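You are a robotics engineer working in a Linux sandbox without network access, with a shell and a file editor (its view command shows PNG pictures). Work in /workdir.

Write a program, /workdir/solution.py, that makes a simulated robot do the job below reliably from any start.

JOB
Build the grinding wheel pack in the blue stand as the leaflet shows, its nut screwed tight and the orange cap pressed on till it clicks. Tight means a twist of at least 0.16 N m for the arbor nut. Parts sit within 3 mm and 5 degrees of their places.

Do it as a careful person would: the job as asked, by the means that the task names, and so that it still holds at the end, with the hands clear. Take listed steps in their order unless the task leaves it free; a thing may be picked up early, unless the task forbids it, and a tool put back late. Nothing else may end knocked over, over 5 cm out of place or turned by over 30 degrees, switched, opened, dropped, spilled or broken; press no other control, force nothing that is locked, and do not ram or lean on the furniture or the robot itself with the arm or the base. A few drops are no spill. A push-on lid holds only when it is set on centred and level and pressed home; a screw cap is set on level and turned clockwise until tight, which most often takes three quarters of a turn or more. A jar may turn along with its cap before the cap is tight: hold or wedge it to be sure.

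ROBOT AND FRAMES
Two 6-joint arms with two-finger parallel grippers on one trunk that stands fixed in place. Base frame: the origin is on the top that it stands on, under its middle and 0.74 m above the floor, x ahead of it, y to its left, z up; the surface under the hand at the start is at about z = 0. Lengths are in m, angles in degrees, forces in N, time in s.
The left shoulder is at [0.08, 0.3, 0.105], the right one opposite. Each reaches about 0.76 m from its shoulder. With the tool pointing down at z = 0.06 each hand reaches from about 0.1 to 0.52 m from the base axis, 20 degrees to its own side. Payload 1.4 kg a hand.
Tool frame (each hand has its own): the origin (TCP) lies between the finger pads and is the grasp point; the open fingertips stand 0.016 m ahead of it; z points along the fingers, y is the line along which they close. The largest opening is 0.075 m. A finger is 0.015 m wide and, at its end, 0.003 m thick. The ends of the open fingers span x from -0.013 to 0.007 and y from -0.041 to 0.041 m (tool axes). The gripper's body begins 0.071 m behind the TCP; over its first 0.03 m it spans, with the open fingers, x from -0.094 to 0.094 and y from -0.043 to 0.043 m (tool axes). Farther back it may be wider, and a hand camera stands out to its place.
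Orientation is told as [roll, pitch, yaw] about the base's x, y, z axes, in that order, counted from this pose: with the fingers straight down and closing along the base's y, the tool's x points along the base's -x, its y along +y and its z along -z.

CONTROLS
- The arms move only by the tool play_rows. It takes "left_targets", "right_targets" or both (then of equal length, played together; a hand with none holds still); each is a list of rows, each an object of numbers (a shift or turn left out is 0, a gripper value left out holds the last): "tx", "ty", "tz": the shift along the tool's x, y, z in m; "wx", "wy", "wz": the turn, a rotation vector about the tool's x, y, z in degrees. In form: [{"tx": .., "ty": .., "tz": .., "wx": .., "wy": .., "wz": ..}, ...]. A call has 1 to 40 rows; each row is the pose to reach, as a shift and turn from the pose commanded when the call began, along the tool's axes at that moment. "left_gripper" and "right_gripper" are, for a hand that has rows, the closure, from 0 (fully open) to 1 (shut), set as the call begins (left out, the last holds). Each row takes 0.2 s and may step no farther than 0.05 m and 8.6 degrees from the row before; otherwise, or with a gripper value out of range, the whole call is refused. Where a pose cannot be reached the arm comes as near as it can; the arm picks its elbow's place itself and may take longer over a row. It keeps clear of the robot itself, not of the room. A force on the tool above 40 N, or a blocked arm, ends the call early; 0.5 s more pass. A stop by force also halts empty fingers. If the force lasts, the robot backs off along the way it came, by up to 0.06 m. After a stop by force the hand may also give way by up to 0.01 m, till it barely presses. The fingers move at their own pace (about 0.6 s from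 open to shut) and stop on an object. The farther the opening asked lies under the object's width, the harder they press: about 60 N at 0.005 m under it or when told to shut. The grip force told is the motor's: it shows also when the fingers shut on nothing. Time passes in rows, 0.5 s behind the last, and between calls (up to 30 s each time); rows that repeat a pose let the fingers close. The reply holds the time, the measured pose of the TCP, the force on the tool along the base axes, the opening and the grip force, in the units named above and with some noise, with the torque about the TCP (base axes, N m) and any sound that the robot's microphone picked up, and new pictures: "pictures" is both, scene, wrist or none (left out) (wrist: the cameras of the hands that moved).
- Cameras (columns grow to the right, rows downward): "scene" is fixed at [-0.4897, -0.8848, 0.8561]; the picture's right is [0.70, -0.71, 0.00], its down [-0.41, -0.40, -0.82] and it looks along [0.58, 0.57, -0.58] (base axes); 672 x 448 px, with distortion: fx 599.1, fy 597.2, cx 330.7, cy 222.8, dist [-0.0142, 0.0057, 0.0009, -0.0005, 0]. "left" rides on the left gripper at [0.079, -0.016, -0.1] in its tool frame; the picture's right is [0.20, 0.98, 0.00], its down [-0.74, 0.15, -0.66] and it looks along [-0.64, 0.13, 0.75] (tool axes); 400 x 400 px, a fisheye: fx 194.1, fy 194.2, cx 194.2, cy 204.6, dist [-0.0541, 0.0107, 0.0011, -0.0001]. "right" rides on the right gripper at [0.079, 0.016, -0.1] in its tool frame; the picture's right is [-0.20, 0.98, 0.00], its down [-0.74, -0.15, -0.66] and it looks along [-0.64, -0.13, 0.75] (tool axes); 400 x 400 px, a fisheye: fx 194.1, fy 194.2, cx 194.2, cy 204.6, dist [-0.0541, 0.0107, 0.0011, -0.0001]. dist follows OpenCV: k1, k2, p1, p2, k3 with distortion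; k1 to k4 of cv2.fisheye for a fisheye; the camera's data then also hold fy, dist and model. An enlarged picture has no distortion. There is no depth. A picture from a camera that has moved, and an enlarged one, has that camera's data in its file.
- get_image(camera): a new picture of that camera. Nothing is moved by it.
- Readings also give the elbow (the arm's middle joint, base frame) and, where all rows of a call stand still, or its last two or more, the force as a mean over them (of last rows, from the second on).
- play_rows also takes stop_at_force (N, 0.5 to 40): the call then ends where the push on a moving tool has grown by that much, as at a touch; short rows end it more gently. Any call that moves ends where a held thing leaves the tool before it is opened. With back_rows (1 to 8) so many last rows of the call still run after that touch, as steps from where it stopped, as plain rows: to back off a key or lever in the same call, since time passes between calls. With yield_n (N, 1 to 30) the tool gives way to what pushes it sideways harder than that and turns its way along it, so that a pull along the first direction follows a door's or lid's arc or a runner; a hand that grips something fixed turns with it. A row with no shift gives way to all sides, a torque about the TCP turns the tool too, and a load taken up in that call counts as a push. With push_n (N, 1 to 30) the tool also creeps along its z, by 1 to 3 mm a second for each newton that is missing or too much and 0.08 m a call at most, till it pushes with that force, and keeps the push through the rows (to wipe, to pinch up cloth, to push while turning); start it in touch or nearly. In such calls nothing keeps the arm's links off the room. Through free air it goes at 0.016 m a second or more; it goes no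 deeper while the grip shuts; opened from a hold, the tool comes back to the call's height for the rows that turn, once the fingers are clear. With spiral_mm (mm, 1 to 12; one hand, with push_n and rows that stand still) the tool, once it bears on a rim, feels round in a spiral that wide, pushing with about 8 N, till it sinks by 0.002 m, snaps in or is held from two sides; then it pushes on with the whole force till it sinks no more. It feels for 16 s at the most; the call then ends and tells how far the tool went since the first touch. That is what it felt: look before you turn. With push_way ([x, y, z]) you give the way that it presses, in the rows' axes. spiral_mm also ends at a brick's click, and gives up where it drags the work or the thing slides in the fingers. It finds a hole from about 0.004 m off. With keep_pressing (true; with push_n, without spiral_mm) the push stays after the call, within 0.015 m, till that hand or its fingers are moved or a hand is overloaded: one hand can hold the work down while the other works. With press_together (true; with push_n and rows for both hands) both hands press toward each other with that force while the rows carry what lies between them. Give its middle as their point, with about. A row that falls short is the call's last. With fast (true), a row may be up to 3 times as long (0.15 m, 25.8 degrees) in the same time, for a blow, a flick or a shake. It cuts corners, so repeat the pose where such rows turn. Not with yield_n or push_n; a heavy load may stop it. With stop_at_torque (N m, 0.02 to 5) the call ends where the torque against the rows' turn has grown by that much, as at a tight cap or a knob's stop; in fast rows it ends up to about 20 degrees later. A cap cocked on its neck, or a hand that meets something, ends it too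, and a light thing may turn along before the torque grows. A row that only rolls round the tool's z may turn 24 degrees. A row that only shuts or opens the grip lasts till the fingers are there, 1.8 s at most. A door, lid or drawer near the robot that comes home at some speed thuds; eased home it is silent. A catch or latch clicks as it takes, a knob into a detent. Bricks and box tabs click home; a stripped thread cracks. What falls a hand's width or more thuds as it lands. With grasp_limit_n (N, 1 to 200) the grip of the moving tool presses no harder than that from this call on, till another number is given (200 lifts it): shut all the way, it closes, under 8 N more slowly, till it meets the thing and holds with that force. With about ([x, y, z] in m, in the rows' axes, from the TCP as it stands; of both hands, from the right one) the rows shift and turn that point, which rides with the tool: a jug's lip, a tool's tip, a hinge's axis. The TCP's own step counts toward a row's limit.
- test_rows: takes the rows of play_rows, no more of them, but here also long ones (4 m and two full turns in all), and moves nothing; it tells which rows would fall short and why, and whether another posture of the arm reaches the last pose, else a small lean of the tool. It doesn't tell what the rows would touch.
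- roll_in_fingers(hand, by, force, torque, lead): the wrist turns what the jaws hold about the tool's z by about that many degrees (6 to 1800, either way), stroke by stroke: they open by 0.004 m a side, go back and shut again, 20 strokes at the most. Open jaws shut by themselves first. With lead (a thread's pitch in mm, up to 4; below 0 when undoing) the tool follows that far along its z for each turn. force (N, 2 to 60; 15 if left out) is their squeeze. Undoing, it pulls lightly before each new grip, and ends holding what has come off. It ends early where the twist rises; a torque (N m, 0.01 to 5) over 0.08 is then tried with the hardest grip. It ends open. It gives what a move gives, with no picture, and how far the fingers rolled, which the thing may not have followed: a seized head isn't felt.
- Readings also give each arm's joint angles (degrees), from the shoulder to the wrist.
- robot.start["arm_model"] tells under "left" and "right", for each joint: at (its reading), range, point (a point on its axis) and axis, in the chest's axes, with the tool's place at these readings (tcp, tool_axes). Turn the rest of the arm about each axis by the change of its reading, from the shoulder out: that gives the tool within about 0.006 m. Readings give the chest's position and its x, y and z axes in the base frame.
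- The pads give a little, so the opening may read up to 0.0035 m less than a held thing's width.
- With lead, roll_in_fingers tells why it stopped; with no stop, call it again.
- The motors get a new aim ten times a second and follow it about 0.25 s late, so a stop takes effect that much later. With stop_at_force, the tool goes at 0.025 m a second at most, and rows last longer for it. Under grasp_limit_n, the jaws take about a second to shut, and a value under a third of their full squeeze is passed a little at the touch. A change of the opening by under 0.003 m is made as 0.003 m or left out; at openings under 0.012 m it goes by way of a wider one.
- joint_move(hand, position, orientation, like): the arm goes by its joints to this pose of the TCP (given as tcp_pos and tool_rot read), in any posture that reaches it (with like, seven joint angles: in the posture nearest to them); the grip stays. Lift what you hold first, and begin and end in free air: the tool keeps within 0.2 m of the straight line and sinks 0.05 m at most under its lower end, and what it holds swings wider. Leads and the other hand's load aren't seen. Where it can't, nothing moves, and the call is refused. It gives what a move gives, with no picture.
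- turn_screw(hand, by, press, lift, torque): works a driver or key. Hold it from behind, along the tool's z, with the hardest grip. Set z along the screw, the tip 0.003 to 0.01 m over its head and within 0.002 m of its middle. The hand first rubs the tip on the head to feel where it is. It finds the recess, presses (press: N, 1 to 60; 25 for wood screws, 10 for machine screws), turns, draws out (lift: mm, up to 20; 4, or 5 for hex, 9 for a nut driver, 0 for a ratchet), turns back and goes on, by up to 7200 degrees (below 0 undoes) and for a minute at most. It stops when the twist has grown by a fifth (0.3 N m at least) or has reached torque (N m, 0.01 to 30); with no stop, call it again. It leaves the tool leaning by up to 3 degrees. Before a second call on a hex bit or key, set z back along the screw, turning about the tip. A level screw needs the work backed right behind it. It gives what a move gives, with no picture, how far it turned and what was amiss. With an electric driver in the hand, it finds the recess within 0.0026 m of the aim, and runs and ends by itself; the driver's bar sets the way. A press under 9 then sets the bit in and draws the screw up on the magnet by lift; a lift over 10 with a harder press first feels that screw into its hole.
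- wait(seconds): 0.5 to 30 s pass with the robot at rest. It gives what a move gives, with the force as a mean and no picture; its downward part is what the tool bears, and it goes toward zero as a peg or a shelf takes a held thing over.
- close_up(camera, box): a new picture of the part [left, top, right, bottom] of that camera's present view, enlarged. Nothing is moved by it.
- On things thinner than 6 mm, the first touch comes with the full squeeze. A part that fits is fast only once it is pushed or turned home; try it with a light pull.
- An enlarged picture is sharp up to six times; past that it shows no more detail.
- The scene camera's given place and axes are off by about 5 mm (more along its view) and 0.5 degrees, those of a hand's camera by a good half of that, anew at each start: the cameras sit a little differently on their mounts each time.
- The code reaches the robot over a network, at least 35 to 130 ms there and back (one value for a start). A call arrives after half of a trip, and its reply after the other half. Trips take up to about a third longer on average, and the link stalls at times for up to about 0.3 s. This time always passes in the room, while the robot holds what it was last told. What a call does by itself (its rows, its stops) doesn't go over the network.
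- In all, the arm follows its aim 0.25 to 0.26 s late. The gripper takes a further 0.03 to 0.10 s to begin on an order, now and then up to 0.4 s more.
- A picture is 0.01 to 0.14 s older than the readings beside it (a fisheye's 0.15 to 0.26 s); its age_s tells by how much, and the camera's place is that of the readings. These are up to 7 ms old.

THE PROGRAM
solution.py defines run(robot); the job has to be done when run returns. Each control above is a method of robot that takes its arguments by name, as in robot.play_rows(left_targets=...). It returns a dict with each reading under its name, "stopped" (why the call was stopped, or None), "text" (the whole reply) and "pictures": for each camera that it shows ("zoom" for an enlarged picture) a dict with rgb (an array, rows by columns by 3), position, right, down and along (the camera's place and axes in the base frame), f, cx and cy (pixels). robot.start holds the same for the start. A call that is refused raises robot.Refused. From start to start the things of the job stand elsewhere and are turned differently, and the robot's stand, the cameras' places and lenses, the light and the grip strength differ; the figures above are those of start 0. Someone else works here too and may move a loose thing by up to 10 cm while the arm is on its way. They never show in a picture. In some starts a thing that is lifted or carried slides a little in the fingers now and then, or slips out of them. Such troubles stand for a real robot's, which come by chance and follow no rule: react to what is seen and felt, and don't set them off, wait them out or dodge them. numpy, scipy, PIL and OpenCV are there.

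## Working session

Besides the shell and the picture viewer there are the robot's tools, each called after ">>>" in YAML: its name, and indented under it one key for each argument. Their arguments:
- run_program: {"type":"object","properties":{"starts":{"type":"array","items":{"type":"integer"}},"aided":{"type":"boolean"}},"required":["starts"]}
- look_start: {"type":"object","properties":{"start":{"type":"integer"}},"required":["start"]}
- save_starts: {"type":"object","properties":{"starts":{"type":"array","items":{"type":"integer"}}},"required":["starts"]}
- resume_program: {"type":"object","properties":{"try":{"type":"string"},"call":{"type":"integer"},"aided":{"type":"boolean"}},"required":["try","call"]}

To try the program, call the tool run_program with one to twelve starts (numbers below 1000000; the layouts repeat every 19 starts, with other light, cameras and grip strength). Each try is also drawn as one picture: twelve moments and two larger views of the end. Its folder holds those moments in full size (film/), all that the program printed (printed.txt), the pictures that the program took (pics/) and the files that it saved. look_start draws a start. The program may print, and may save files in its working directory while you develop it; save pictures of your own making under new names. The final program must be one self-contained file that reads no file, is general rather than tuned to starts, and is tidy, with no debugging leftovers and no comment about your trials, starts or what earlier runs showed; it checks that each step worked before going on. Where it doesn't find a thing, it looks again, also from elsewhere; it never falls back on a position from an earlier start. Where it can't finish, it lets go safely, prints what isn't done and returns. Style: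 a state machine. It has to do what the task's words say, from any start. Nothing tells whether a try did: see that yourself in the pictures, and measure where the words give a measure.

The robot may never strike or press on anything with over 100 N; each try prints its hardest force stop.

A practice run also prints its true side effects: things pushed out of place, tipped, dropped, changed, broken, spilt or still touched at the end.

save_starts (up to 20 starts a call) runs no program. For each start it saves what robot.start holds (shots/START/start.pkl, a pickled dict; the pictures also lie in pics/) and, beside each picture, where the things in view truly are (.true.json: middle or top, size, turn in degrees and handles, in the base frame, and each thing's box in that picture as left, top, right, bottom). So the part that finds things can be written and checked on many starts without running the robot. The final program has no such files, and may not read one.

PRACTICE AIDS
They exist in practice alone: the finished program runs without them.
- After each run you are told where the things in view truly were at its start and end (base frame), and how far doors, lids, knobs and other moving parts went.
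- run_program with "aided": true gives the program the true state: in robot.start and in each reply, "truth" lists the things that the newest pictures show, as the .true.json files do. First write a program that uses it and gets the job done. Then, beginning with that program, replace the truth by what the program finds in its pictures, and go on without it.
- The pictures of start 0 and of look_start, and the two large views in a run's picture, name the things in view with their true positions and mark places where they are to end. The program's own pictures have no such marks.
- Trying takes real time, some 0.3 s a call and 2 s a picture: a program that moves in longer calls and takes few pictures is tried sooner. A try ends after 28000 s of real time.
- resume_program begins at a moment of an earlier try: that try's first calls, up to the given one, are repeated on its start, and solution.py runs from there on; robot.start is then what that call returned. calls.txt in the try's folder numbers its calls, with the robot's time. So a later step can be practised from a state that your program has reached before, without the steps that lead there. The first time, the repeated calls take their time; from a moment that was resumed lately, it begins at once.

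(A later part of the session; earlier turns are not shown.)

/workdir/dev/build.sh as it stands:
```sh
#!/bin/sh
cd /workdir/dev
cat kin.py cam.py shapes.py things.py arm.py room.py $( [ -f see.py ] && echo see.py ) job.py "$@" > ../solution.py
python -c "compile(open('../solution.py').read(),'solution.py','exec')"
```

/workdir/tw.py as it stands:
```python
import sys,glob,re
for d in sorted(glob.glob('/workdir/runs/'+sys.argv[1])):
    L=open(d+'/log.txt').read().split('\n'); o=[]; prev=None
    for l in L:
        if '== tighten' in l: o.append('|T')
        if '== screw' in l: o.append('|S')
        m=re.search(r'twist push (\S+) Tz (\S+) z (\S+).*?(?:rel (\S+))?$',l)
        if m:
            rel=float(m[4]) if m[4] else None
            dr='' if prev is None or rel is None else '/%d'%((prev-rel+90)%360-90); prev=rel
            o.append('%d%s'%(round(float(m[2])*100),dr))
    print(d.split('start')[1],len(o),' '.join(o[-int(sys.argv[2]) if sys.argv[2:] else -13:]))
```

>>> run_program:
  starts: [76,85,86,93]
  aided: true

```text
start 76: the program ran to its end; ended at 1239 s after 624 calls; force stops 0; side effects: none; picture: runs/052_start76/film.png
truly, at the start (base frame, m): arbor stand middle [0.298, -0.087, 0.023], turned -88.0 degrees; grinding arbor middle [0.363, -0.395, 0.087], turned -90.0 degrees; red spacer middle [0.398, -0.262, 0.013], turned 62.0 degrees; gold flat wheel middle [0.388, 0.064, 0.013], turned 117.0 degrees; blue spacer middle [0.411, -0.088, 0.008], turned -166.0 degrees; green bevel wheel middle [0.363, 0.255, 0.014], turned -90.0 degrees; red spacer middle [0.228, -0.253, 0.011], turned 53.0 degrees; purple cup wheel middle [0.16, 0.065, 0.009], turned -88.0 degrees; yellow spacer middle [0.137, -0.247,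 0.011], turned 71.0 degrees; brass washer middle [0.49, 0.229, 0.004], turned 126.0 degrees; arbor nut middle [0.082, 0.131, 0.006], turned 92.0 degrees; thread cap middle [0.162, -0.507, 0.008], turned 155.0 degrees; spacer board middle [0.32, -0.31, 0.015], turned -90.0 degrees; wheel board middle [0.32, 0.17, 0.007], turned -90.0 degrees; duster middle [0.286, 0.442, 0.023], its own corners [[0.331, 0.48, 0.001], [0.387, 0.384, 0.002], [0.283, 0.456, 0.058], [0.262, 0.545, 0.001]], 23% lying open; leaflet middle [0.568, -0.076, 0.133], turned -95.0 degrees
truly, at the end (base frame, m): arbor stand middle [0.298, -0.087, 0.023], turned -88.0 degrees; grinding arbor middle [0.298, -0.086, 0.103], turned 108.0 degrees; gold flat wheel middle [0.299, -0.086, 0.08], turned -115.0 degrees; green bevel wheel middle [0.298, -0.086, 0.106], turned 12.0 degrees; red spacer middle [0.299, -0.086, 0.117], turned -73.0 degrees; purple cup wheel middle [0.298, -0.086, 0.131], turned 62.0 degrees; yellow spacer middle [0.298, -0.086, 0.139], turned -131.0 degrees; brass washer middle [0.298, -0.086, 0.154], turned -144.0 degrees; arbor nut middle [0.298, -0.086, 0.165], turned -141.0 degrees; thread cap middle [0.298, -0.086, 0.181], turned -102.0 degrees; duster middle [0.286, 0.442, 0.023], its own corners [[0.331, 0.48, 0.001], [0.387, 0.384, 0.002], [0.283, 0.456, 0.058], [0.262, 0.545, 0.001]], 23% lying open; wheel board middle [0.32, 0.17, 0.007], turned -90.0 degrees; spacer board middle [0.32, -0.31, 0.015], turned -90.0 degrees
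setback 311 pick yellow spacer : the yellow spacer is not where it was expected
The nut was turned with a twist of 0.30 N m.
setback 532 check arbor nut : the arbor nut is not fast
The nut was turned with a twist of 0.28 N m.
The wheel pack is built, and its cap has clicked.
calls 624 cpu 89

start 85: the program ran to its end; ended at 1197 s after 618 calls; force stops 0; side effects: none; picture: runs/052_start85/film.png
truly, at the start (base frame, m): arbor stand middle [0.282, -0.077, 0.023], turned -93.0 degrees; grinding arbor middle [0.366, -0.384, 0.087], turned -85.0 degrees; red spacer middle [0.237, -0.308, 0.013], turned 51.0 degrees; gold flat wheel middle [0.377, 0.117, 0.013], turned -180.0 degrees; blue spacer middle [0.337, -0.251, 0.016], turned -146.0 degrees; green bevel wheel middle [0.379, 0.245, 0.014], turned -95.0 degrees; red spacer middle [0.236, -0.381, 0.013], turned 136.0 degrees; purple cup wheel middle [0.283, 0.303, 0.015], turned 177.0 degrees; yellow spacer middle [0.154, -0.5, 0.011], turned -125.0 degrees; brass washer middle [0.396, -0.034, 0.004], turned -89.0 degrees; arbor nut middle [0.263, 0.031, 0.012], turned -92.0 degrees; thread cap middle [0.403, -0.202, 0.013], turned 46.0 degrees; spacer board middle [0.316, -0.303, 0.015], turned -85.0 degrees; wheel board middle [0.33, 0.164, 0.007], turned -95.0 degrees; duster middle [0.286, 0.442, 0.023], its own corners [[0.331, 0.48, 0.001], [0.387, 0.384, 0.002], [0.283, 0.456, 0.058], [0.262, 0.545, 0.001]], 23% lying open; leaflet middle [0.572, -0.095, 0.133], turned -91.0 degrees
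truly, at the end (base frame, m): arbor stand middle [0.282, -0.077, 0.023], turned -93.0 degrees; gold flat wheel middle [0.282, -0.077, 0.08], turned -71.0 degrees; green bevel wheel middle [0.282, -0.077, 0.106], turned -11.0 degrees; purple cup wheel middle [0.282, -0.077, 0.131], turned 169.0 degrees; brass washer middle [0.282, -0.077, 0.154], turned 32.0 degrees; arbor nut middle [0.282, -0.077, 0.165], turned 73.0 degrees; thread cap middle [0.282, -0.077, 0.181], turned 71.0 degrees; duster middle [0.286, 0.442, 0.023], its own corners [[0.331, 0.48, 0.001], [0.387, 0.384, 0.002], [0.283, 0.456, 0.058], [0.262, 0.545, 0.001]], 23% lying open; spacer board middle [0.316, -0.303, 0.015], turned -85.0 degrees; wheel board middle [0.33, 0.164, 0.007], turned -95.0 degrees
The nut was turned with a twist of 0.26 N m.
setback 510 check arbor nut : the arbor nut is not fast
The nut was turned with a twist of 0.26 N m.
The wheel pack is built, and its cap has clicked.
calls 618 cpu 80

start 86: the program ran to its end; ended at 1087 s after 561 calls; force stops 0; side effects: none; picture: runs/052_start86/film.png
truly, at the start (base frame, m): arbor stand middle [0.319, -0.179, 0.023], turned -94.0 degrees; grinding arbor middle [0.362, -0.495, 0.087], turned -90.0 degrees; red spacer middle [0.457, -0.529, 0.005], turned -178.0 degrees; gold flat wheel middle [0.216, 0.002, 0.013], turned 110.0 degrees; blue spacer middle [0.225, -0.629, 0.008], turned 13.0 degrees; green bevel wheel middle [0.348, 0.127, 0.014], turned -93.0 degrees; red spacer middle [0.122, -0.508, 0.005], turned -77.0 degrees; purple cup wheel middle [0.21, 0.086, 0.015], turned 168.0 degrees; yellow spacer middle [0.359, -0.348, 0.019], turned -32.0 degrees; brass washer middle [0.394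, 0.027, 0.01], turned -123.0 degrees; arbor nut middle [0.368, -0.043, 0.014], turned 175.0 degrees; thread cap middle [0.234, -0.424, 0.016], turned -92.0 degrees; duster middle [0.286, 0.342, 0.023], its own corners [[0.331, 0.38, 0.001], [0.387, 0.284, 0.002], [0.283, 0.356, 0.058], [0.262, 0.445, 0.001]], 23% lying open; spacer board middle [0.32, -0.41, 0.015], turned -90.0 degrees; leaflet middle [0.569, -0.166, 0.133], turned -93.0 degrees; wheel board middle [0.301, 0.044, 0.007], turned -93.0 degrees
truly, at the end (base frame, m): arbor stand middle [0.319, -0.179, 0.023], turned -94.0 degrees; gold flat wheel middle [0.319, -0.18, 0.08], turned 123.0 degrees; green bevel wheel middle [0.319, -0.18, 0.106], turned -70.0 degrees; purple cup wheel middle [0.319, -0.18, 0.131], turned 178.0 degrees; yellow spacer middle [0.319, -0.18, 0.139], turned 58.0 degrees; brass washer middle [0.319, -0.18, 0.154], turned -92.0 degrees; arbor nut middle [0.319, -0.18, 0.165], turned -96.0 degrees; thread cap middle [0.319, -0.18, 0.181], turned -7.0 degrees; duster middle [0.286, 0.342, 0.023], its own corners [[0.331, 0.38, 0.001], [0.387, 0.284, 0.002], [0.283, 0.356, 0.058], [0.262, 0.445, 0.001]], 23% lying open; spacer board middle [0.32, -0.41, 0.015], turned -90.0 degrees; wheel board middle [0.301, 0.045, 0.007], turned -93.0 degrees
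The nut was turned with a twist of 0.24 N m.
setback 470 check arbor nut : the arbor nut is not fast
The nut was turned with a twist of 0.31 N m.
The wheel pack is built, and its cap has clicked.
calls 561 cpu 73

start 93: the simulator could not run this start; take another
```

```bash
cd /workdir; for s in 76 85 86; do grep -A5 DRIFT runs/052_start$s/log.txt | cut -c1-120; done; python tw.py '052*' 16; awk -F'[][ ]' '$2>=300 && $2<=345' runs/052_start76/log.txt | grep -E "==|!!|note|TEXT play" | cut -c1-140; cd dev; ./build.sh; python /tmp/lint.py; grep -n -i -E "truth|debug|pickle|open\(|start [0-9]|trial" ../solution.py
```

```text
[200 341s] DRIFT
[200 341s] == align blue spacer
[202 346s]     move r 12 miss [ 2.3  0.  15.9  0.2 -1.7 -0.4] lead [ 0.1 -0.   0.1  0.2 -0.1  0.1] F [0.2 0.4 1. ] T [-0
[203 348s]     move r 3 miss [ 0.6  1.6 -1.  -0.3  0.  -0. ] lead [-0.8 -1.3  0.9 -1.2 -1.5 -0.9] F [3.5 4.3 4. ] T [-0.
[204 348s]   fit#114 blue spacer m 0.77 at [301.1 -80.  191.9] tilt 0.2 moved [ 0.2  0.  -0.1 -0.1 -0.1  0. ] | vs truth
[204 348s]     colour blue spacer 0.92
[185 303s] DRIFT
[185 303s] == align blue spacer
[187 310s]     move r 19 miss [-7.3  1.5 12.6  0.6 -1.7  1.6] lead [0.1 0.1 0.1 0.1 0.2 0.1] F [-0.3 -0.9 -0.6] T [0.01,
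[188 312s]     move r 3 miss [ 0.   0.5  1.3 -0.1 -0.2  0. ] lead [-0.8  0.8  1.4 -1.5 -1.5  0.8] F [-0.7  0.8  3.7] T [
[189 312s]   fit#116 blue spacer m 0.76 at [285.8 -80.  194.2] tilt 0.2 moved [ 0.   0.  -0.1  0.   0.2 -0. ] | vs truth
[189 312s]     colour blue spacer 0.91
[177 294s] DRIFT
[177 294s] == align blue spacer
[179 301s]     move r 20 miss [ 7.8  1.4  3.5 -1.3 -1.  -1.2] lead [-0.1  0.   0.2  0.  -0.2 -0.1] F [ 0.8 -0.2  0.5] T 
[180 302s]     move r 2 miss [ 0.2  0.   0.3  0.   0.2 -0.4] lead [-0.6 -1.3  1.1 -1.5 -1.1 -0.8] F [2.  4.1 4.2] T [-0.
[181 302s]   fit#117 blue spacer m 0.82 at [ 304.  -181.5  193.3] tilt 0.2 moved [-0.2  0.   0.1 -0.2 -0.1  0. ] | vs tr
[181 302s]     colour blue spacer 0.95
76 37 25/1 |T 11/0 35/8 41/4 |S 19/-1 17/0 25/1 24/0 14/0 17/0 |T 9/0 32/0 37/-1
85 37 28/1 |T 11/0 35/10 37/1 |S 23/1 22/0 22/-1 19/1 21/0 24/-1 |T 8/1 30/-1 33/1
86 38 |T 15/1 35/8 38/4 |S 25/0 25/-1 28/1 27/0 29/0 26/0 28/-1 |T 6/1 33/-1 36/1
[302 512s] == check purple cup wheel
[305 514s]   note purple cup wheel [301.2 -82.1 122.8]
[305 514s] == pick yellow spacer
[311 525s] !! SETBACK the yellow spacer is not where it was expected
[311 525s] == recover yellow spacer
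[311 525s] == pick yellow spacer
[311 525s] == search yellow spacer
[316 542s]   note yellow spacer [ 114.1 -190.3    2. ]
[316 542s] == pick yellow spacer
[328 569s]   note yellow spacer [ 116.3 -187.1    1. ]
[332 574s]   note yellow spacer [ 117.3 -186.3    1.1]
[336 579s] == align yellow spacer
[340 586s] == slide yellow spacer
unused ['run', 'calibrate', 'search', 'pick', 'align', 'insert', 'slide', 'thread', 'screw', 'tighten', 'press', 'check', 'recover']
attrs set()
undef top x
undef top y
undef top z
undef top base
undef top block
1928 lines
```

>>> run_program:
  starts: [100,101,102,103,104,105,106,107,108,109,110,111]

```text
start 100: the program ran to its end; ended at 1059 s after 537 calls; force stops 0; side effects: none; picture: runs/053_start100/film.png
truly, at the start (base frame, m): arbor stand middle [0.29, 0.13, 0.023], turned -90.0 degrees; grinding arbor middle [0.363, -0.195, 0.087], turned -90.0 degrees; red spacer middle [0.251, -0.176, 0.013], turned 111.0 degrees; gold flat wheel middle [0.237, 0.328, 0.013], turned -71.0 degrees; blue spacer middle [0.367, 0.028, 0.013], turned 98.0 degrees; green bevel wheel middle [0.362, 0.455, 0.014], turned -90.0 degrees; red spacer middle [0.515, -0.13, 0.005], turned -150.0 degrees; purple cup wheel middle [0.372, 0.255, 0.017], turned -62.0 degrees; yellow spacer middle [0.07, -0.114, 0.011], turned -91.0 degrees; brass washer middle [0.346, 0.335, 0.012], turned 152.0 degrees; arbor nut middle [0.241, 0.463, 0.014], turned 104.0 degrees; thread cap middle [0.284, -0.248, 0.012], turned -76.0 degrees; wheel board middle [0.32, 0.37, 0.007], turned -90.0 degrees; leaflet middle [0.551, 0.145, 0.133], turned -88.0 degrees; spacer board middle [0.32, -0.11, 0.015], turned -90.0 degrees; duster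 middle [0.286, 0.642, 0.023], its own corners [[0.331, 0.68, 0.001], [0.387, 0.584, 0.002], [0.283, 0.656, 0.058], [0.262, 0.745, 0.001]], 23% lying open
truly, at the end (base frame, m): arbor stand middle [0.29, 0.13, 0.023], turned -90.0 degrees; green bevel wheel middle [0.29, 0.13, 0.106], turned -114.0 degrees; purple cup wheel middle [0.29, 0.13, 0.131], turned -52.0 degrees; yellow spacer middle [0.29, 0.13, 0.139], turned 40.0 degrees; brass washer middle [0.29, 0.129, 0.154], turned 148.0 degrees; arbor nut middle [0.29, 0.13, 0.165], turned 119.0 degrees; thread cap middle [0.29, 0.13, 0.181], turned -40.0 degrees; duster middle [0.286, 0.642, 0.023], its own corners [[0.331, 0.68, 0.001], [0.387, 0.584, 0.002], [0.283, 0.656, 0.058], [0.262, 0.745, 0.001]], 23% lying open; wheel board middle [0.32, 0.37, 0.007], turned -90.0 degrees; spacer board middle [0.32, -0.11, 0.015], turned -90.0 degrees
The nut was turned with a twist of 0.27 N m.
The wheel pack is built, and its cap has clicked.

start 101: the program ran to its end; ended at 1158 s after 560 calls; force stops 0; side effects: none; picture: runs/053_start101/film.png
truly, at the start (base frame, m): arbor stand middle [0.248, -0.101, 0.023], turned -90.0 degrees; grinding arbor middle [0.298, -0.463, 0.087], turned -89.0 degrees; red spacer middle [0.297, -0.521, 0.009], turned 14.0 degrees; gold flat wheel middle [0.332, 0.037, 0.013], turned -23.0 degrees; blue spacer middle [0.153, -0.285, 0.012], turned -67.0 degrees; green bevel wheel middle [0.309, 0.213, 0.014], turned -92.0 degrees; red spacer middle [0.355, -0.38, 0.009], turned -105.0 degrees; purple cup wheel middle [0.477, 0.153, 0.009], turned 69.0 degrees; yellow spacer middle [0.413, -0.451, 0.011], turned -77.0 degrees; brass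 washer middle [0.062, 0.143, 0.004], turned -52.0 degrees; arbor nut middle [0.185, 0.221, 0.014], turned -113.0 degrees; thread cap middle [0.261, -0.218, 0.008], turned 5.0 degrees; spacer board middle [0.255, -0.378, 0.015], turned -89.0 degrees; leaflet middle [0.519, -0.116, 0.133], turned -92.0 degrees; duster middle [0.236, 0.392, 0.023], its own corners [[0.281, 0.43, 0.001], [0.337, 0.334, 0.002], [0.233, 0.406, 0.058], [0.212, 0.495, 0.001]], 23% lying open; wheel board middle [0.264, 0.129, 0.007], turned -92.0 degrees
truly, at the end (base frame, m): arbor stand middle [0.248, -0.101, 0.023], turned -90.0 degrees; gold flat wheel middle [0.248, -0.101, 0.08], turned 98.0 degrees; blue spacer middle [0.248, -0.101, 0.093], turned -163.0 degrees; green bevel wheel middle [0.248, -0.101, 0.106], turned 5.0 degrees; purple cup wheel middle [0.248, -0.101, 0.131], turned -144.0 degrees; brass washer middle [0.248, -0.101, 0.154], turned 17.0 degrees; arbor nut middle [0.248, -0.101, 0.165], turned 58.0 degrees; thread cap middle [0.248, -0.101, 0.181], turned 38.0 degrees; duster middle [0.236, 0.392, 0.023], its own corners [[0.281, 0.43, 0.001], [0.337, 0.334, 0.002], [0.233, 0.406, 0.058], [0.212, 0.495, 0.001]], 23% lying open; spacer board middle [0.257, -0.382, 0.015], turned -89.0 degrees; wheel board middle [0.264, 0.129, 0.007], turned -92.0 degrees
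The nut was turned with a twist of 0.24 N m.
The wheel pack is built, and its cap has clicked.

start 102: the program ran to its end; ended at 1182 s after 581 calls; force stops 0; side effects: none; picture: runs/053_start102/film.png
truly, at the start (base frame, m): arbor stand middle [0.28, 0.025, 0.023], turned -82.0 degrees; grinding arbor middle [0.363, -0.295, 0.087], turned -90.0 degrees; blue spacer middle [0.407, -0.172, 0.016], turned 88.0 degrees; green bevel wheel middle [0.336, 0.351, 0.014], turned -83.0 degrees; red spacer middle [0.282, -0.403, 0.005], turned -23.0 degrees; purple cup wheel middle [0.524, 0.406, 0.009], turned -15.0 degrees; yellow spacer middle [0.305, -0.347, 0.017], turned -39.0 degrees; brass washer middle [0.445, 0.332, 0.004], turned -46.0 degrees; thread cap middle [0.07, -0.154, 0.008], turned 145.0 degrees; wheel board middle [0.304, 0.262, 0.007], turned -83.0 degrees; spacer board middle [0.32, -0.21, 0.015], turned -90.0 degrees; duster middle [0.286, 0.542, 0.023], its own corners [[0.331, 0.58, 0.001], [0.387, 0.484, 0.002], [0.283, 0.556, 0.058], [0.262, 0.645, 0.001]], 23% lying open; leaflet middle [0.582, 0.05, 0.133], turned -90.0 degrees; chuck setting block middle [0.21, 0.34, -0.164], turned -90.0 degrees
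truly, at the end (base frame, m): arbor stand middle [0.28, 0.025, 0.023], turned -82.0 degrees; grinding arbor middle [0.28, 0.025, 0.103], turned 116.0 degrees; gold flat wheel middle [0.279, 0.025, 0.08], turned 107.0 degrees; blue spacer middle [0.279, 0.025, 0.093], turned -84.0 degrees; green bevel wheel middle [0.279, 0.025, 0.106], turned 6.0 degrees; red spacer middle [0.279, 0.025, 0.117], turned -150.0 degrees; purple cup wheel middle [0.28, 0.025, 0.131], turned 72.0 degrees; yellow spacer middle [0.28, 0.025, 0.139], turned 173.0 degrees; brass washer middle [0.279, 0.025, 0.154], turned 47.0 degrees; arbor nut middle [0.28, 0.025, 0.165], turned 130.0 degrees; thread cap middle [0.28, 0.025, 0.181], turned -147.0 degrees; duster middle [0.286, 0.542, 0.023], its own corners [[0.331, 0.58, 0.001], [0.387, 0.484, 0.002], [0.283, 0.556, 0.058], [0.262, 0.645, 0.001]], 23% lying open; wheel board middle [0.304, 0.262, 0.007], turned -83.0 degrees; spacer board middle [0.32, -0.21, 0.015], turned -90.0 degrees
The nut was turned with a twist of 0.23 N m.
The wheel pack is built, and its cap has clicked.

start 103: the program ran to its end; ended at 1047 s after 549 calls; force stops 0; side effects: none; picture: runs/053_start103/film.png
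truly, at the start (base frame, m): arbor stand middle [0.298, -0.071, 0.023], turned -74.0 degrees; grinding arbor middle [0.363, -0.395, 0.087], turned -90.0 degrees; red spacer middle [0.306, -0.439, 0.013], turned -94.0 degrees; gold flat wheel middle [0.064, 0.154, 0.005], turned 35.0 degrees; blue spacer middle [0.363, -0.334, 0.016], turned -8.0 degrees; green bevel wheel middle [0.365, 0.257, 0.014], turned -89.0 degrees; red spacer middle [0.47, -0.391, 0.005], turned 129.0 degrees; purple cup wheel middle [0.146, -0.007, 0.009], turned -56.0 degrees; yellow spacer middle [0.204, -0.296, 0.011], turned 180.0 degrees; brass washer middle [0.366, 0.172, 0.012], turned -89.0 degrees; arbor nut middle [0.371, 0.097, 0.014], turned -66.0 degrees; spacer board middle [0.32, -0.31, 0.015], turned -90.0 degrees; wheel board middle [0.324, 0.171, 0.007], turned -89.0 degrees; duster middle [0.286, 0.442, 0.023], its own corners [[0.331, 0.48, 0.001], [0.387, 0.384, 0.002], [0.283, 0.456, 0.058], [0.262, 0.545, 0.001]], 23% lying open; leaflet middle [0.539, -0.074, 0.133], turned -89.0 degrees
truly, at the end (base frame, m): arbor stand middle [0.298, -0.071, 0.023], turned -74.0 degrees; grinding arbor middle [0.297, -0.071, 0.103], turned 123.0 degrees; gold flat wheel middle [0.298, -0.071, 0.08], turned 126.0 degrees; green bevel wheel middle [0.297, -0.071, 0.106], turned 20.0 degrees; purple cup wheel middle [0.297, -0.071, 0.131], turned 70.0 degrees; yellow spacer middle [0.297, -0.071, 0.139], turned 10.0 degrees; brass washer middle [0.298, -0.071, 0.154], turned 31.0 degrees; arbor nut middle [0.297, -0.071, 0.165], turned 133.0 degrees; thread cap middle [0.297, -0.071, 0.181], turned 80.0 degrees; duster middle [0.286, 0.442, 0.023], its own corners [[0.331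, 0.48, 0.001], [0.387, 0.384, 0.002], [0.283, 0.456, 0.058], [0.262, 0.545, 0.001]], 23% lying open; spacer board middle [0.32, -0.31, 0.015], turned -90.0 degrees; wheel board middle [0.324, 0.171, 0.007], turned -89.0 degrees
The nut was turned with a twist of 0.26 N m.
The wheel pack is built, and its cap has clicked.

start 104: the program ran to its end; ended at 1048 s after 545 calls; force stops 0; side effects: none; picture: runs/053_start104/film.png
truly, at the start (base frame, m): arbor stand middle [0.282, -0.077, 0.023], turned -93.0 degrees; grinding arbor middle [0.366, -0.384, 0.087], turned -85.0 degrees; red spacer middle [0.237, -0.308, 0.013], turned 51.0 degrees; gold flat wheel middle [0.377, 0.117, 0.013], turned -180.0 degrees; blue spacer middle [0.337, -0.251, 0.016], turned -146.0 degrees; green bevel wheel middle [0.379, 0.245, 0.014], turned -95.0 degrees; red spacer middle [0.236, -0.381, 0.013], turned 136.0 degrees; purple cup wheel middle [0.283, 0.303, 0.015], turned 177.0 degrees; brass washer middle [0.396, -0.034, 0.004], turned -89.0 degrees; arbor nut middle [0.263, 0.031, 0.012], turned -92.0 degrees; thread cap middle [0.403, -0.202, 0.013], turned 46.0 degrees; spacer board middle [0.316, -0.303, 0.015], turned -85.0 degrees; wheel board middle [0.33, 0.164, 0.007], turned -95.0 degrees; duster middle [0.286, 0.442, 0.023], its own corners [[0.331, 0.48, 0.001], [0.387, 0.384, 0.002], [0.283, 0.456, 0.058], [0.262, 0.545, 0.001]], 23% lying open; leaflet middle [0.572, -0.095, 0.133], turned -91.0 degrees
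truly, at the end (base frame, m): arbor stand middle [0.282, -0.077, 0.023], turned -93.0 degrees; grinding arbor middle [0.282, -0.077, 0.103], turned 117.0 degrees; gold flat wheel middle [0.282, -0.078, 0.08], turned -51.0 degrees; green bevel wheel middle [0.282, -0.077, 0.106], turned 4.0 degrees; purple cup wheel middle [0.282, -0.077, 0.131], turned -174.0 degrees; yellow spacer middle [0.282, -0.077, 0.139], turned 143.0 degrees; brass washer middle [0.282, -0.077, 0.154], turned 55.0 degrees; arbor nut middle [0.282, -0.077, 0.165], turned 73.0 degrees; thread cap middle [0.282, -0.077, 0.181], turned 49.0 degrees; duster middle [0.286, 0.442, 0.023], its own corners [[0.331, 0.48, 0.001], [0.387, 0.384, 0.002], [0.283, 0.456, 0.058], [0.262, 0.545, 0.001]], 23% lying open; spacer board middle [0.316, -0.303, 0.015], turned -85.0 degrees; wheel board middle [0.33, 0.164, 0.007], turned -95.0 degrees
The nut was turned with a twist of 0.27 N m.
The wheel pack is built, and its cap has clicked.

start 105: the program ran to its end; ended at 997 s after 500 calls; force stops 0; side effects: none; picture: runs/053_start105/film.png
truly, at the start (base frame, m): arbor stand middle [0.319, -0.179, 0.023], turned -94.0 degrees; grinding arbor middle [0.362, -0.495, 0.087], turned -90.0 degrees; red spacer middle [0.457, -0.529, 0.005], turned -178.0 degrees; gold flat wheel middle [0.216, 0.002, 0.013], turned 110.0 degrees; blue spacer middle [0.225, -0.629, 0.008], turned 13.0 degrees; green bevel wheel middle [0.348, 0.127, 0.014], turned -93.0 degrees; red spacer middle [0.122, -0.508, 0.005], turned -77.0 degrees; purple cup wheel middle [0.21, 0.086, 0.015], turned 168.0 degrees; yellow spacer middle [0.359, -0.348, 0.019], turned -32.0 degrees; brass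 washer middle [0.394, 0.027, 0.01], turned -123.0 degrees; arbor nut middle [0.368, -0.043, 0.014], turned 175.0 degrees; thread cap middle [0.234, -0.424, 0.016], turned -92.0 degrees; duster middle [0.286, 0.342, 0.023], its own corners [[0.331, 0.38, 0.001], [0.387, 0.284, 0.002], [0.283, 0.356, 0.058], [0.262, 0.445, 0.001]], 23% lying open; spacer board middle [0.32, -0.41, 0.015], turned -90.0 degrees; leaflet middle [0.569, -0.166, 0.133], turned -93.0 degrees; wheel board middle [0.301, 0.044, 0.007], turned -93.0 degrees
truly, at the end (base frame, m): arbor stand middle [0.319, -0.179, 0.023], turned -94.0 degrees; grinding arbor middle [0.319, -0.18, 0.103], turned 117.0 degrees; red spacer middle [0.319, -0.18, 0.117], turned 29.0 degrees; gold flat wheel middle [0.319, -0.18, 0.08], turned -141.0 degrees; blue spacer middle [0.319, -0.18, 0.093], turned -107.0 degrees; green bevel wheel middle [0.319, -0.18, 0.106], turned 25.0 degrees; purple cup wheel middle [0.32, -0.18, 0.131], turned -87.0 degrees; yellow spacer middle [0.32, -0.18, 0.139], turned 153.0 degrees; brass washer middle [0.319, -0.18, 0.154], turned 4.0 degrees; arbor nut middle [0.319, -0.18, 0.165], turned 2.0 degrees; thread cap middle [0.319, -0.18, 0.181], turned -7.0 degrees; duster middle [0.286, 0.342, 0.023], its own corners [[0.331, 0.38, 0.001], [0.387, 0.284, 0.002], [0.283, 0.356, 0.058], [0.262, 0.445, 0.001]], 23% lying open; spacer board middle [0.32, -0.41, 0.015], turned -90.0 degrees; wheel board middle [0.301, 0.044, 0.007], turned -93.0 degrees
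The nut was turned with a twist of 0.28 N m.
The wheel pack is built, and its cap has clicked.

start 106: the program ran to its end; ended at 1145 s after 586 calls; force stops 0; side effects: none; picture: runs/053_start106/film.png
truly, at the start (base frame, m): arbor stand middle [0.293, -0.179, 0.023], turned -90.0 degrees; grinding arbor middle [0.354, -0.494, 0.087], turned -94.0 degrees; red spacer middle [0.177, -0.373, 0.005], turned 158.0 degrees; gold flat wheel middle [0.373, -0.042, 0.013], turned 7.0 degrees; green bevel wheel middle [0.363, 0.155, 0.014], turned -90.0 degrees; red spacer middle [0.288, -0.648, 0.005], turned 27.0 degrees; purple cup wheel middle [0.111, -0.097, 0.009], turned 176.0 degrees; yellow spacer middle [0.391, -0.295, 0.019], turned -69.0 degrees; brass washer middle [0.094, 0.098, 0.004], turned -94.0 degrees; arbor nut middle [0.563, 0.131, 0.006], turned -109.0 degrees; thread cap middle [0.126, -0.24, 0.008], turned -60.0 degrees; duster middle [0.286, 0.342, 0.023], its own corners [[0.331, 0.38, 0.001], [0.387, 0.284, 0.002], [0.283, 0.356, 0.058], [0.262, 0.445, 0.001]], 23% lying open; spacer board middle [0.317, -0.406, 0.015], turned -94.0 degrees; leaflet middle [0.573, -0.162, 0.133], turned -87.0 degrees; wheel board middle [0.32, 0.07, 0.007], turned -90.0 degrees
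truly, at the end (base frame, m): arbor stand middle [0.293, -0.179, 0.023], turned -90.0 degrees; grinding arbor middle [0.293, -0.179, 0.103], turned 119.0 degrees; red spacer middle [0.293, -0.179, 0.117], turned 91.0 degrees; gold flat wheel middle [0.293, -0.179, 0.08], turned 149.0 degrees; blue spacer middle [0.293, -0.179, 0.093], turned -132.0 degrees; green bevel wheel middle [0.293, -0.179, 0.106], turned 36.0 degrees; red spacer middle [0.293, -0.179, 0.07], turned -98.0 degrees; purple cup wheel middle [0.293, -0.179, 0.131], turned -35.0 degrees; yellow spacer middle [0.293, -0.179, 0.139], turned 107.0 degrees; brass washer middle [0.293, -0.179, 0.154], turned -8.0 degrees; arbor nut middle [0.293, -0.179, 0.165], turned -4.0 degrees; thread cap middle [0.293, -0.179, 0.181], turned -29.0 degrees; duster middle [0.286, 0.342, 0.023], its own corners [[0.331, 0.38, 0.001], [0.387, 0.284, 0.002], [0.283, 0.356, 0.058], [0.262, 0.445, 0.001]], 23% lying open; spacer board middle [0.317, -0.406, 0.015], turned -94.0 degrees; wheel board middle [0.32, 0.07, 0.007], turned -90.0 degrees
The nut was turned with a twist of 0.27 N m.
The wheel pack is built, and its cap has clicked.

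start 107: the program ran to its end; ended at 1313 s after 664 calls; force stops 0; side effects: none; picture: runs/053_start107/film.png
truly, at the start (base frame, m): arbor stand middle [0.295, 0.012, 0.023], turned -88.0 degrees; grinding arbor middle [0.363, -0.295, 0.087], turned -90.0 degrees; red spacer middle [0.479, -0.233, 0.005], turned -108.0 degrees; gold flat wheel middle [0.114, 0.152, 0.005], turned 170.0 degrees; blue spacer middle [0.244, -0.353, 0.012], turned 24.0 degrees; green bevel wheel middle [0.368, 0.338, 0.014], turned -90.0 degrees; red spacer middle [0.411, -0.405, 0.005], turned 126.0 degrees; purple cup wheel middle [0.38, 0.183, 0.017], turned 2.0 degrees; yellow spacer middle [0.223, -0.168, 0.016], turned 96.0 degrees; brass washer middle [0.495, 0.406, 0.004], turned 43.0 degrees; arbor nut middle [0.292, 0.193, 0.014], turned -32.0 degrees; thread cap middle [0.422, -0.145, 0.008], turned -118.0 degrees; wheel board middle [0.326, 0.253, 0.007], turned -90.0 degrees; spacer board middle [0.32, -0.21, 0.015], turned -90.0 degrees; duster middle [0.286, 0.542, 0.023], its own corners [[0.331, 0.58, 0.001], [0.387, 0.484, 0.002], [0.283, 0.556, 0.058], [0.262, 0.645, 0.001]], 23% lying open; leaflet middle [0.583, 0.022, 0.133], turned -95.0 degrees
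truly, at the end (base frame, m): arbor stand middle [0.295, 0.012, 0.023], turned -88.0 degrees; gold flat wheel middle [0.294, 0.012, 0.08], turned -29.0 degrees; green bevel wheel middle [0.294, 0.012, 0.106], turned 52.0 degrees; purple cup wheel middle [0.294, 0.012, 0.131], turned 172.0 degrees; brass washer middle [0.294, 0.011, 0.154], turned 180.0 degrees; arbor nut middle [0.295, 0.012, 0.165], turned -141.0 degrees; thread cap middle [0.295, 0.012, 0.181], turned -68.0 degrees; duster middle [0.286, 0.542, 0.023], its own corners [[0.331, 0.58, 0.001], [0.387, 0.484, 0.002], [0.283, 0.556, 0.058], [0.262, 0.645, 0.001]], 23% lying open; wheel board middle [0.326, 0.253, 0.007], turned -90.0 degrees; spacer board middle [0.32, -0.21, 0.015], turned -90.0 degrees
The nut was turned with a twist of 0.31 N m.
The wheel pack is built, and its cap has clicked.

start 108: the program ran to its end; ended at 1070 s after 532 calls; force stops 0; side effects: none; picture: runs/053_start108/film.png
truly, at the start (base frame, m): arbor stand middle [0.318, -0.088, 0.023], turned -88.0 degrees; grinding arbor middle [0.363, -0.395, 0.087], turned -90.0 degrees; gold flat wheel middle [0.072, 0.078, 0.005], turned 6.0 degrees; blue spacer middle [0.154, -0.114, 0.008], turned 140.0 degrees; green bevel wheel middle [0.38, 0.244, 0.014], turned -90.0 degrees; red spacer middle [0.235, -0.401, 0.013], turned -26.0 degrees; purple cup wheel middle [0.155, 0.063, 0.009], turned 97.0 degrees; yellow spacer middle [0.235, -0.343, 0.019], turned -81.0 degrees; brass washer middle [0.163, 0.22, 0.004], turned 143.0 degrees; arbor nut middle [0.36, 0.069, 0.014], turned 62.0 degrees; thread cap middle [0.309, -0.271, 0.016], turned 153.0 degrees; spacer board middle [0.32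, -0.31, 0.015], turned -90.0 degrees; wheel board middle [0.338, 0.159, 0.007], turned -90.0 degrees; duster middle [0.286, 0.442, 0.023], its own corners [[0.331, 0.48, 0.001], [0.387, 0.384, 0.002], [0.283, 0.456, 0.058], [0.262, 0.545, 0.001]], 23% lying open; leaflet middle [0.584, -0.06, 0.133], turned -91.0 degrees
truly, at the end (base frame, m): arbor stand middle [0.318, -0.088, 0.023], turned -88.0 degrees; grinding arbor middle [0.318, -0.088, 0.103], turned 120.0 degrees; red spacer middle [0.318, -0.088, 0.117], turned -153.0 degrees; gold flat wheel middle [0.318, -0.088, 0.08], turned -140.0 degrees; blue spacer middle [0.318, -0.088, 0.093], turned -52.0 degrees; green bevel wheel middle [0.318, -0.088, 0.106], turned 19.0 degrees; purple cup wheel middle [0.318, -0.088, 0.131], turned -99.0 degrees; yellow spacer middle [0.318, -0.088, 0.139], turned 157.0 degrees; brass washer middle [0.318, -0.088, 0.154], turned -143.0 degrees; arbor nut middle [0.318, -0.088, 0.165], turned -102.0 degrees; thread cap middle [0.318, -0.088, 0.181], turned -174.0 degrees; duster middle [0.286, 0.442, 0.023], its own corners [[0.331, 0.48, 0.001], [0.387, 0.384, 0.002], [0.283, 0.456, 0.058], [0.262, 0.545, 0.001]], 23% lying open; spacer board middle [0.32, -0.31, 0.015], turned -90.0 degrees; wheel board middle [0.338, 0.159, 0.007], turned -90.0 degrees
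The nut was turned with a twist of 0.24 N m.
The wheel pack is built, and its cap has clicked.

start 109: the program ran to its end; ended at 1060 s after 534 calls; force stops 0; side effects: none; picture: runs/053_start109/film.png
truly, at the start (base frame, m): arbor stand middle [0.221, -0.13, 0.023], turned -97.0 degrees; grinding arbor middle [0.313, -0.445, 0.087], turned -90.0 degrees; red spacer middle [0.296, -0.585, 0.005], turned 154.0 degrees; gold flat wheel middle [0.185, 0.056, 0.013], turned -168.0 degrees; blue spacer middle [0.058, -0.464, 0.008], turned -158.0 degrees; green bevel wheel middle [0.306, 0.198, 0.014], turned -89.0 degrees; red spacer middle [0.346, -0.237, 0.013], turned -58.0 degrees; purple cup wheel middle [0.12, 0.162, 0.009], turned 142.0 degrees; yellow spacer middle [0.341, -0.089, 0.011], turned -76.0 degrees; brass washer middle [0.33, 0.071, 0.012], turned 165.0 degrees; arbor nut middle [0.221, 0.231, 0.014], turned 140.0 degrees; thread cap middle [0.198, -0.443, 0.016], turned -159.0 degrees; spacer board middle [0.27, -0.36, 0.015], turned -90.0 degrees; duster middle [0.236, 0.392, 0.023], its own corners [[0.281, 0.43, 0.001], [0.337, 0.334, 0.002], [0.233, 0.406, 0.058], [0.212, 0.495, 0.001]], 23% lying open; leaflet middle [0.507, -0.101, 0.133], turned -86.0 degrees; wheel board middle [0.264, 0.112, 0.007], turned -89.0 degrees
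truly, at the end (base frame, m): arbor stand middle [0.221, -0.13, 0.023], turned -97.0 degrees; grinding arbor middle [0.221, -0.13, 0.103], turned 137.0 degrees; gold flat wheel middle [0.221, -0.131, 0.08], turned -25.0 degrees; blue spacer middle [0.221, -0.131, 0.093], turned 174.0 degrees; green bevel wheel middle [0.221, -0.131, 0.106], turned 13.0 degrees; red spacer middle [0.221, -0.131, 0.117], turned 95.0 degrees; purple cup wheel middle [0.221, -0.131, 0.131], turned 32.0 degrees; yellow spacer middle [0.221, -0.131, 0.139], turned 53.0 degrees; brass washer middle [0.221, -0.131, 0.154], turned -75.0 degrees; arbor nut middle [0.221, -0.13, 0.165], turned -45.0 degrees; thread cap middle [0.221, -0.13, 0.181], turned -43.0 degrees; duster middle [0.236, 0.392, 0.023], its own corners [[0.281, 0.43, 0.001], [0.337, 0.334, 0.002], [0.233, 0.406, 0.058], [0.212, 0.495, 0.001]], 23% lying open; spacer board middle [0.27, -0.36, 0.015], turned -90.0 degrees; wheel board middle [0.265, 0.112, 0.007], turned -89.0 degrees
The nut was turned with a twist of 0.28 N m.
The wheel pack is built, and its cap has clicked.

start 110: the program ran to its end; ended at 1101 s after 581 calls; force stops 0; side effects: none; picture: runs/053_start110/film.png
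truly, at the start (base frame, m): arbor stand middle [0.297, 0.033, 0.023], turned -88.0 degrees; grinding arbor middle [0.363, -0.295, 0.087], turned -90.0 degrees; red spacer middle [0.458, -0.275, 0.005], turned -28.0 degrees; gold flat wheel middle [0.289, 0.206, 0.013], turned -168.0 degrees; blue spacer middle [0.282, -0.185, 0.016], turned -101.0 degrees; green bevel wheel middle [0.354, 0.338, 0.014], turned -92.0 degrees; red spacer middle [0.227, -0.415, 0.005], turned -70.0 degrees; purple cup wheel middle [0.232, 0.361, 0.017], turned -21.0 degrees; yellow spacer middle [0.254, -0.088, 0.019], turned 14.0 degrees; brass washer middle [0.357, 0.454, 0.004], turned 174.0 degrees; arbor nut middle [0.527, 0.308, 0.006], turned 37.0 degrees; thread cap middle [0.087, -0.138, 0.008], turned -150.0 degrees; wheel board middle [0.309, 0.254, 0.007], turned -92.0 degrees; spacer board middle [0.32, -0.21, 0.015], turned -90.0 degrees; duster middle [0.286, 0.542, 0.023], its own corners [[0.331, 0.58, 0.001], [0.387, 0.484, 0.002], [0.283, 0.556, 0.058], [0.262, 0.645, 0.001]], 23% lying open; leaflet middle [0.574, 0.04, 0.133], turned -90.0 degrees
truly, at the end (base frame, m): arbor stand middle [0.298, 0.033, 0.023], turned -88.0 degrees; grinding arbor middle [0.297, 0.033, 0.103], turned 161.0 degrees; gold flat wheel middle [0.297, 0.033, 0.08], turned -6.0 degrees; green bevel wheel middle [0.297, 0.033, 0.106], turned 52.0 degrees; purple cup wheel middle [0.297, 0.033, 0.131], turned 82.0 degrees; yellow spacer middle [0.297, 0.033, 0.139], turned -140.0 degrees; brass washer middle [0.297, 0.033, 0.154], turned -130.0 degrees; arbor nut middle [0.297, 0.033, 0.165], turned -40.0 degrees; thread cap middle [0.297, 0.033, 0.181], turned -146.0 degrees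; duster middle [0.286, 0.542, 0.023], its own corners [[0.331, 0.58, 0.001], [0.387, 0.484, 0.002], [0.283, 0.556, 0.058], [0.262, 0.645, 0.001]], 23% lying open; wheel board middle [0.309, 0.254, 0.007], turned -92.0 degrees; spacer board middle [0.32, -0.21, 0.015], turned -90.0 degrees
The nut was turned with a twist of 0.02 N m.
The nut was turned with a twist of 0.25 N m.
The wheel pack is built, and its cap has clicked.

start 111: the program ran to its end; ended at 1122 s after 551 calls; force stops 0; side effects: none; picture: runs/053_start111/film.png
truly, at the start (base frame, m): arbor stand middle [0.287, -0.168, 0.023], turned -86.0 degrees; grinding arbor middle [0.363, -0.495, 0.087], turned -90.0 degrees; red spacer middle [0.22, -0.435, 0.009], turned 99.0 degrees; gold flat wheel middle [0.235, 0.162, 0.013], turned 116.0 degrees; blue spacer middle [0.282, -0.381, 0.016], turned -164.0 degrees; green bevel wheel middle [0.362, 0.155, 0.014], turned -90.0 degrees; red spacer middle [0.412, -0.227, 0.005], turned -50.0 degrees; purple cup wheel middle [0.135, 0.014, 0.009], turned 132.0 degrees; yellow spacer middle [0.359, -0.552, 0.015], turned -96.0 degrees; brass washer middle [0.421, -0.047, 0.009], turned -91.0 degrees; arbor nut middle [0.506, 0.169, 0.006], turned 139.0 degrees; thread cap middle [0.191, -0.286, 0.008], turned -36.0 degrees; duster middle [0.286, 0.342, 0.023], its own corners [[0.331, 0.38, 0.001], [0.387, 0.284, 0.002], [0.283, 0.356, 0.058], [0.262, 0.445, 0.001]], 23% lying open; spacer board middle [0.32, -0.41, 0.015], turned -90.0 degrees; leaflet middle [0.575, -0.164, 0.133], turned -91.0 degrees; wheel board middle [0.32, 0.07, 0.007], turned -90.0 degrees
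truly, at the end (base frame, m): arbor stand middle [0.287, -0.168, 0.023], turned -86.0 degrees; grinding arbor middle [0.287, -0.168, 0.103], turned 122.0 degrees; gold flat wheel middle [0.287, -0.168, 0.08], turned -124.0 degrees; green bevel wheel middle [0.287, -0.168, 0.106], turned 20.0 degrees; red spacer middle [0.287, -0.168, 0.117], turned 106.0 degrees; purple cup wheel middle [0.287, -0.168, 0.131], turned 178.0 degrees; yellow spacer middle [0.287, -0.168, 0.139], turned 124.0 degrees; brass washer middle [0.287, -0.168, 0.154], turned 64.0 degrees; arbor nut middle [0.287, -0.168, 0.165], turned -147.0 degrees; thread cap middle [0.287, -0.168, 0.181], turned 78.0 degrees; duster middle [0.286, 0.342, 0.023], its own corners [[0.331, 0.38, 0.001], [0.387, 0.284, 0.002], [0.283, 0.356, 0.058], [0.262, 0.445, 0.001]], 23% lying open; spacer board middle [0.32, -0.41, 0.015], turned -90.0 degrees; wheel board middle [0.32, 0.07, 0.007], turned -90.0 degrees
The nut was turned with a twist of 0.28 N m.
The wheel pack is built, and its cap has clicked.
```

```bash
cd /workdir; ls runs/053_start110 runs/053_start110/film; python - <<'E'
import cv2
print(cv2.imread('/workdir/runs/053_start110/film.png').shape)
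E
for s in 110 111; do echo "-- $s"; awk '{print $4}' runs/053_start$s/calls.txt | tail -260 | uniq -c | awk '{printf "%s%s ", $1, substr($2,1,1)}'; echo; done
```

```text
runs/053_start110:
calls.txt
film
film.png
pics
printed.txt
solution.py

runs/053_start110/film:
00_0s.png
01_41s.png
02_78s.png
03_126s.png
04_179s.png
05_258s.png
06_396s.png
07_550s.png
08_721s.png
09_844s.png
10_987s.png
11_1101s.png
(1000, 1280, 3)
-- 110
2p 2c 2p 1t 1p 1c 1t 2p 1c 3p 1c 2p 2c 2p 1c 4p 2c 1t 1p 1c 1t 2p 1c 4p 1c 2p 2c 1p 2c 1p 1c 70p 2c 1t 1p 1c 1t 2p 1c 3p 1c 87p 2c 2p 1t 1p 1c 1t 2p 1c 8p 1c 2p 2c 5p 1c 6p 2c 1p 
-- 111
1c 2p 2c 1p 1c 1p 1c 6p 2c 1p 1t 1p 1c 1t 2p 1c 3p 1c 2p 2c 1p 1c 5p 2c 1p 1t 1p 1c 1t 2p 1c 3p 1c 2p 2c 2p 1c 4p 2c 2p 1t 1p 1c 1t 2p 1c 4p 1c 1p 1c 5p 1t 1p 1c 1t 2p 1c 3p 1c 2p 2c 1p 2c 1p 1c 121p 2c 1p 1t 1p 1c 1t 2p 1c 3p 1c 2p 2c 2p 1c 5p 1j 1p 2c 1p 
```

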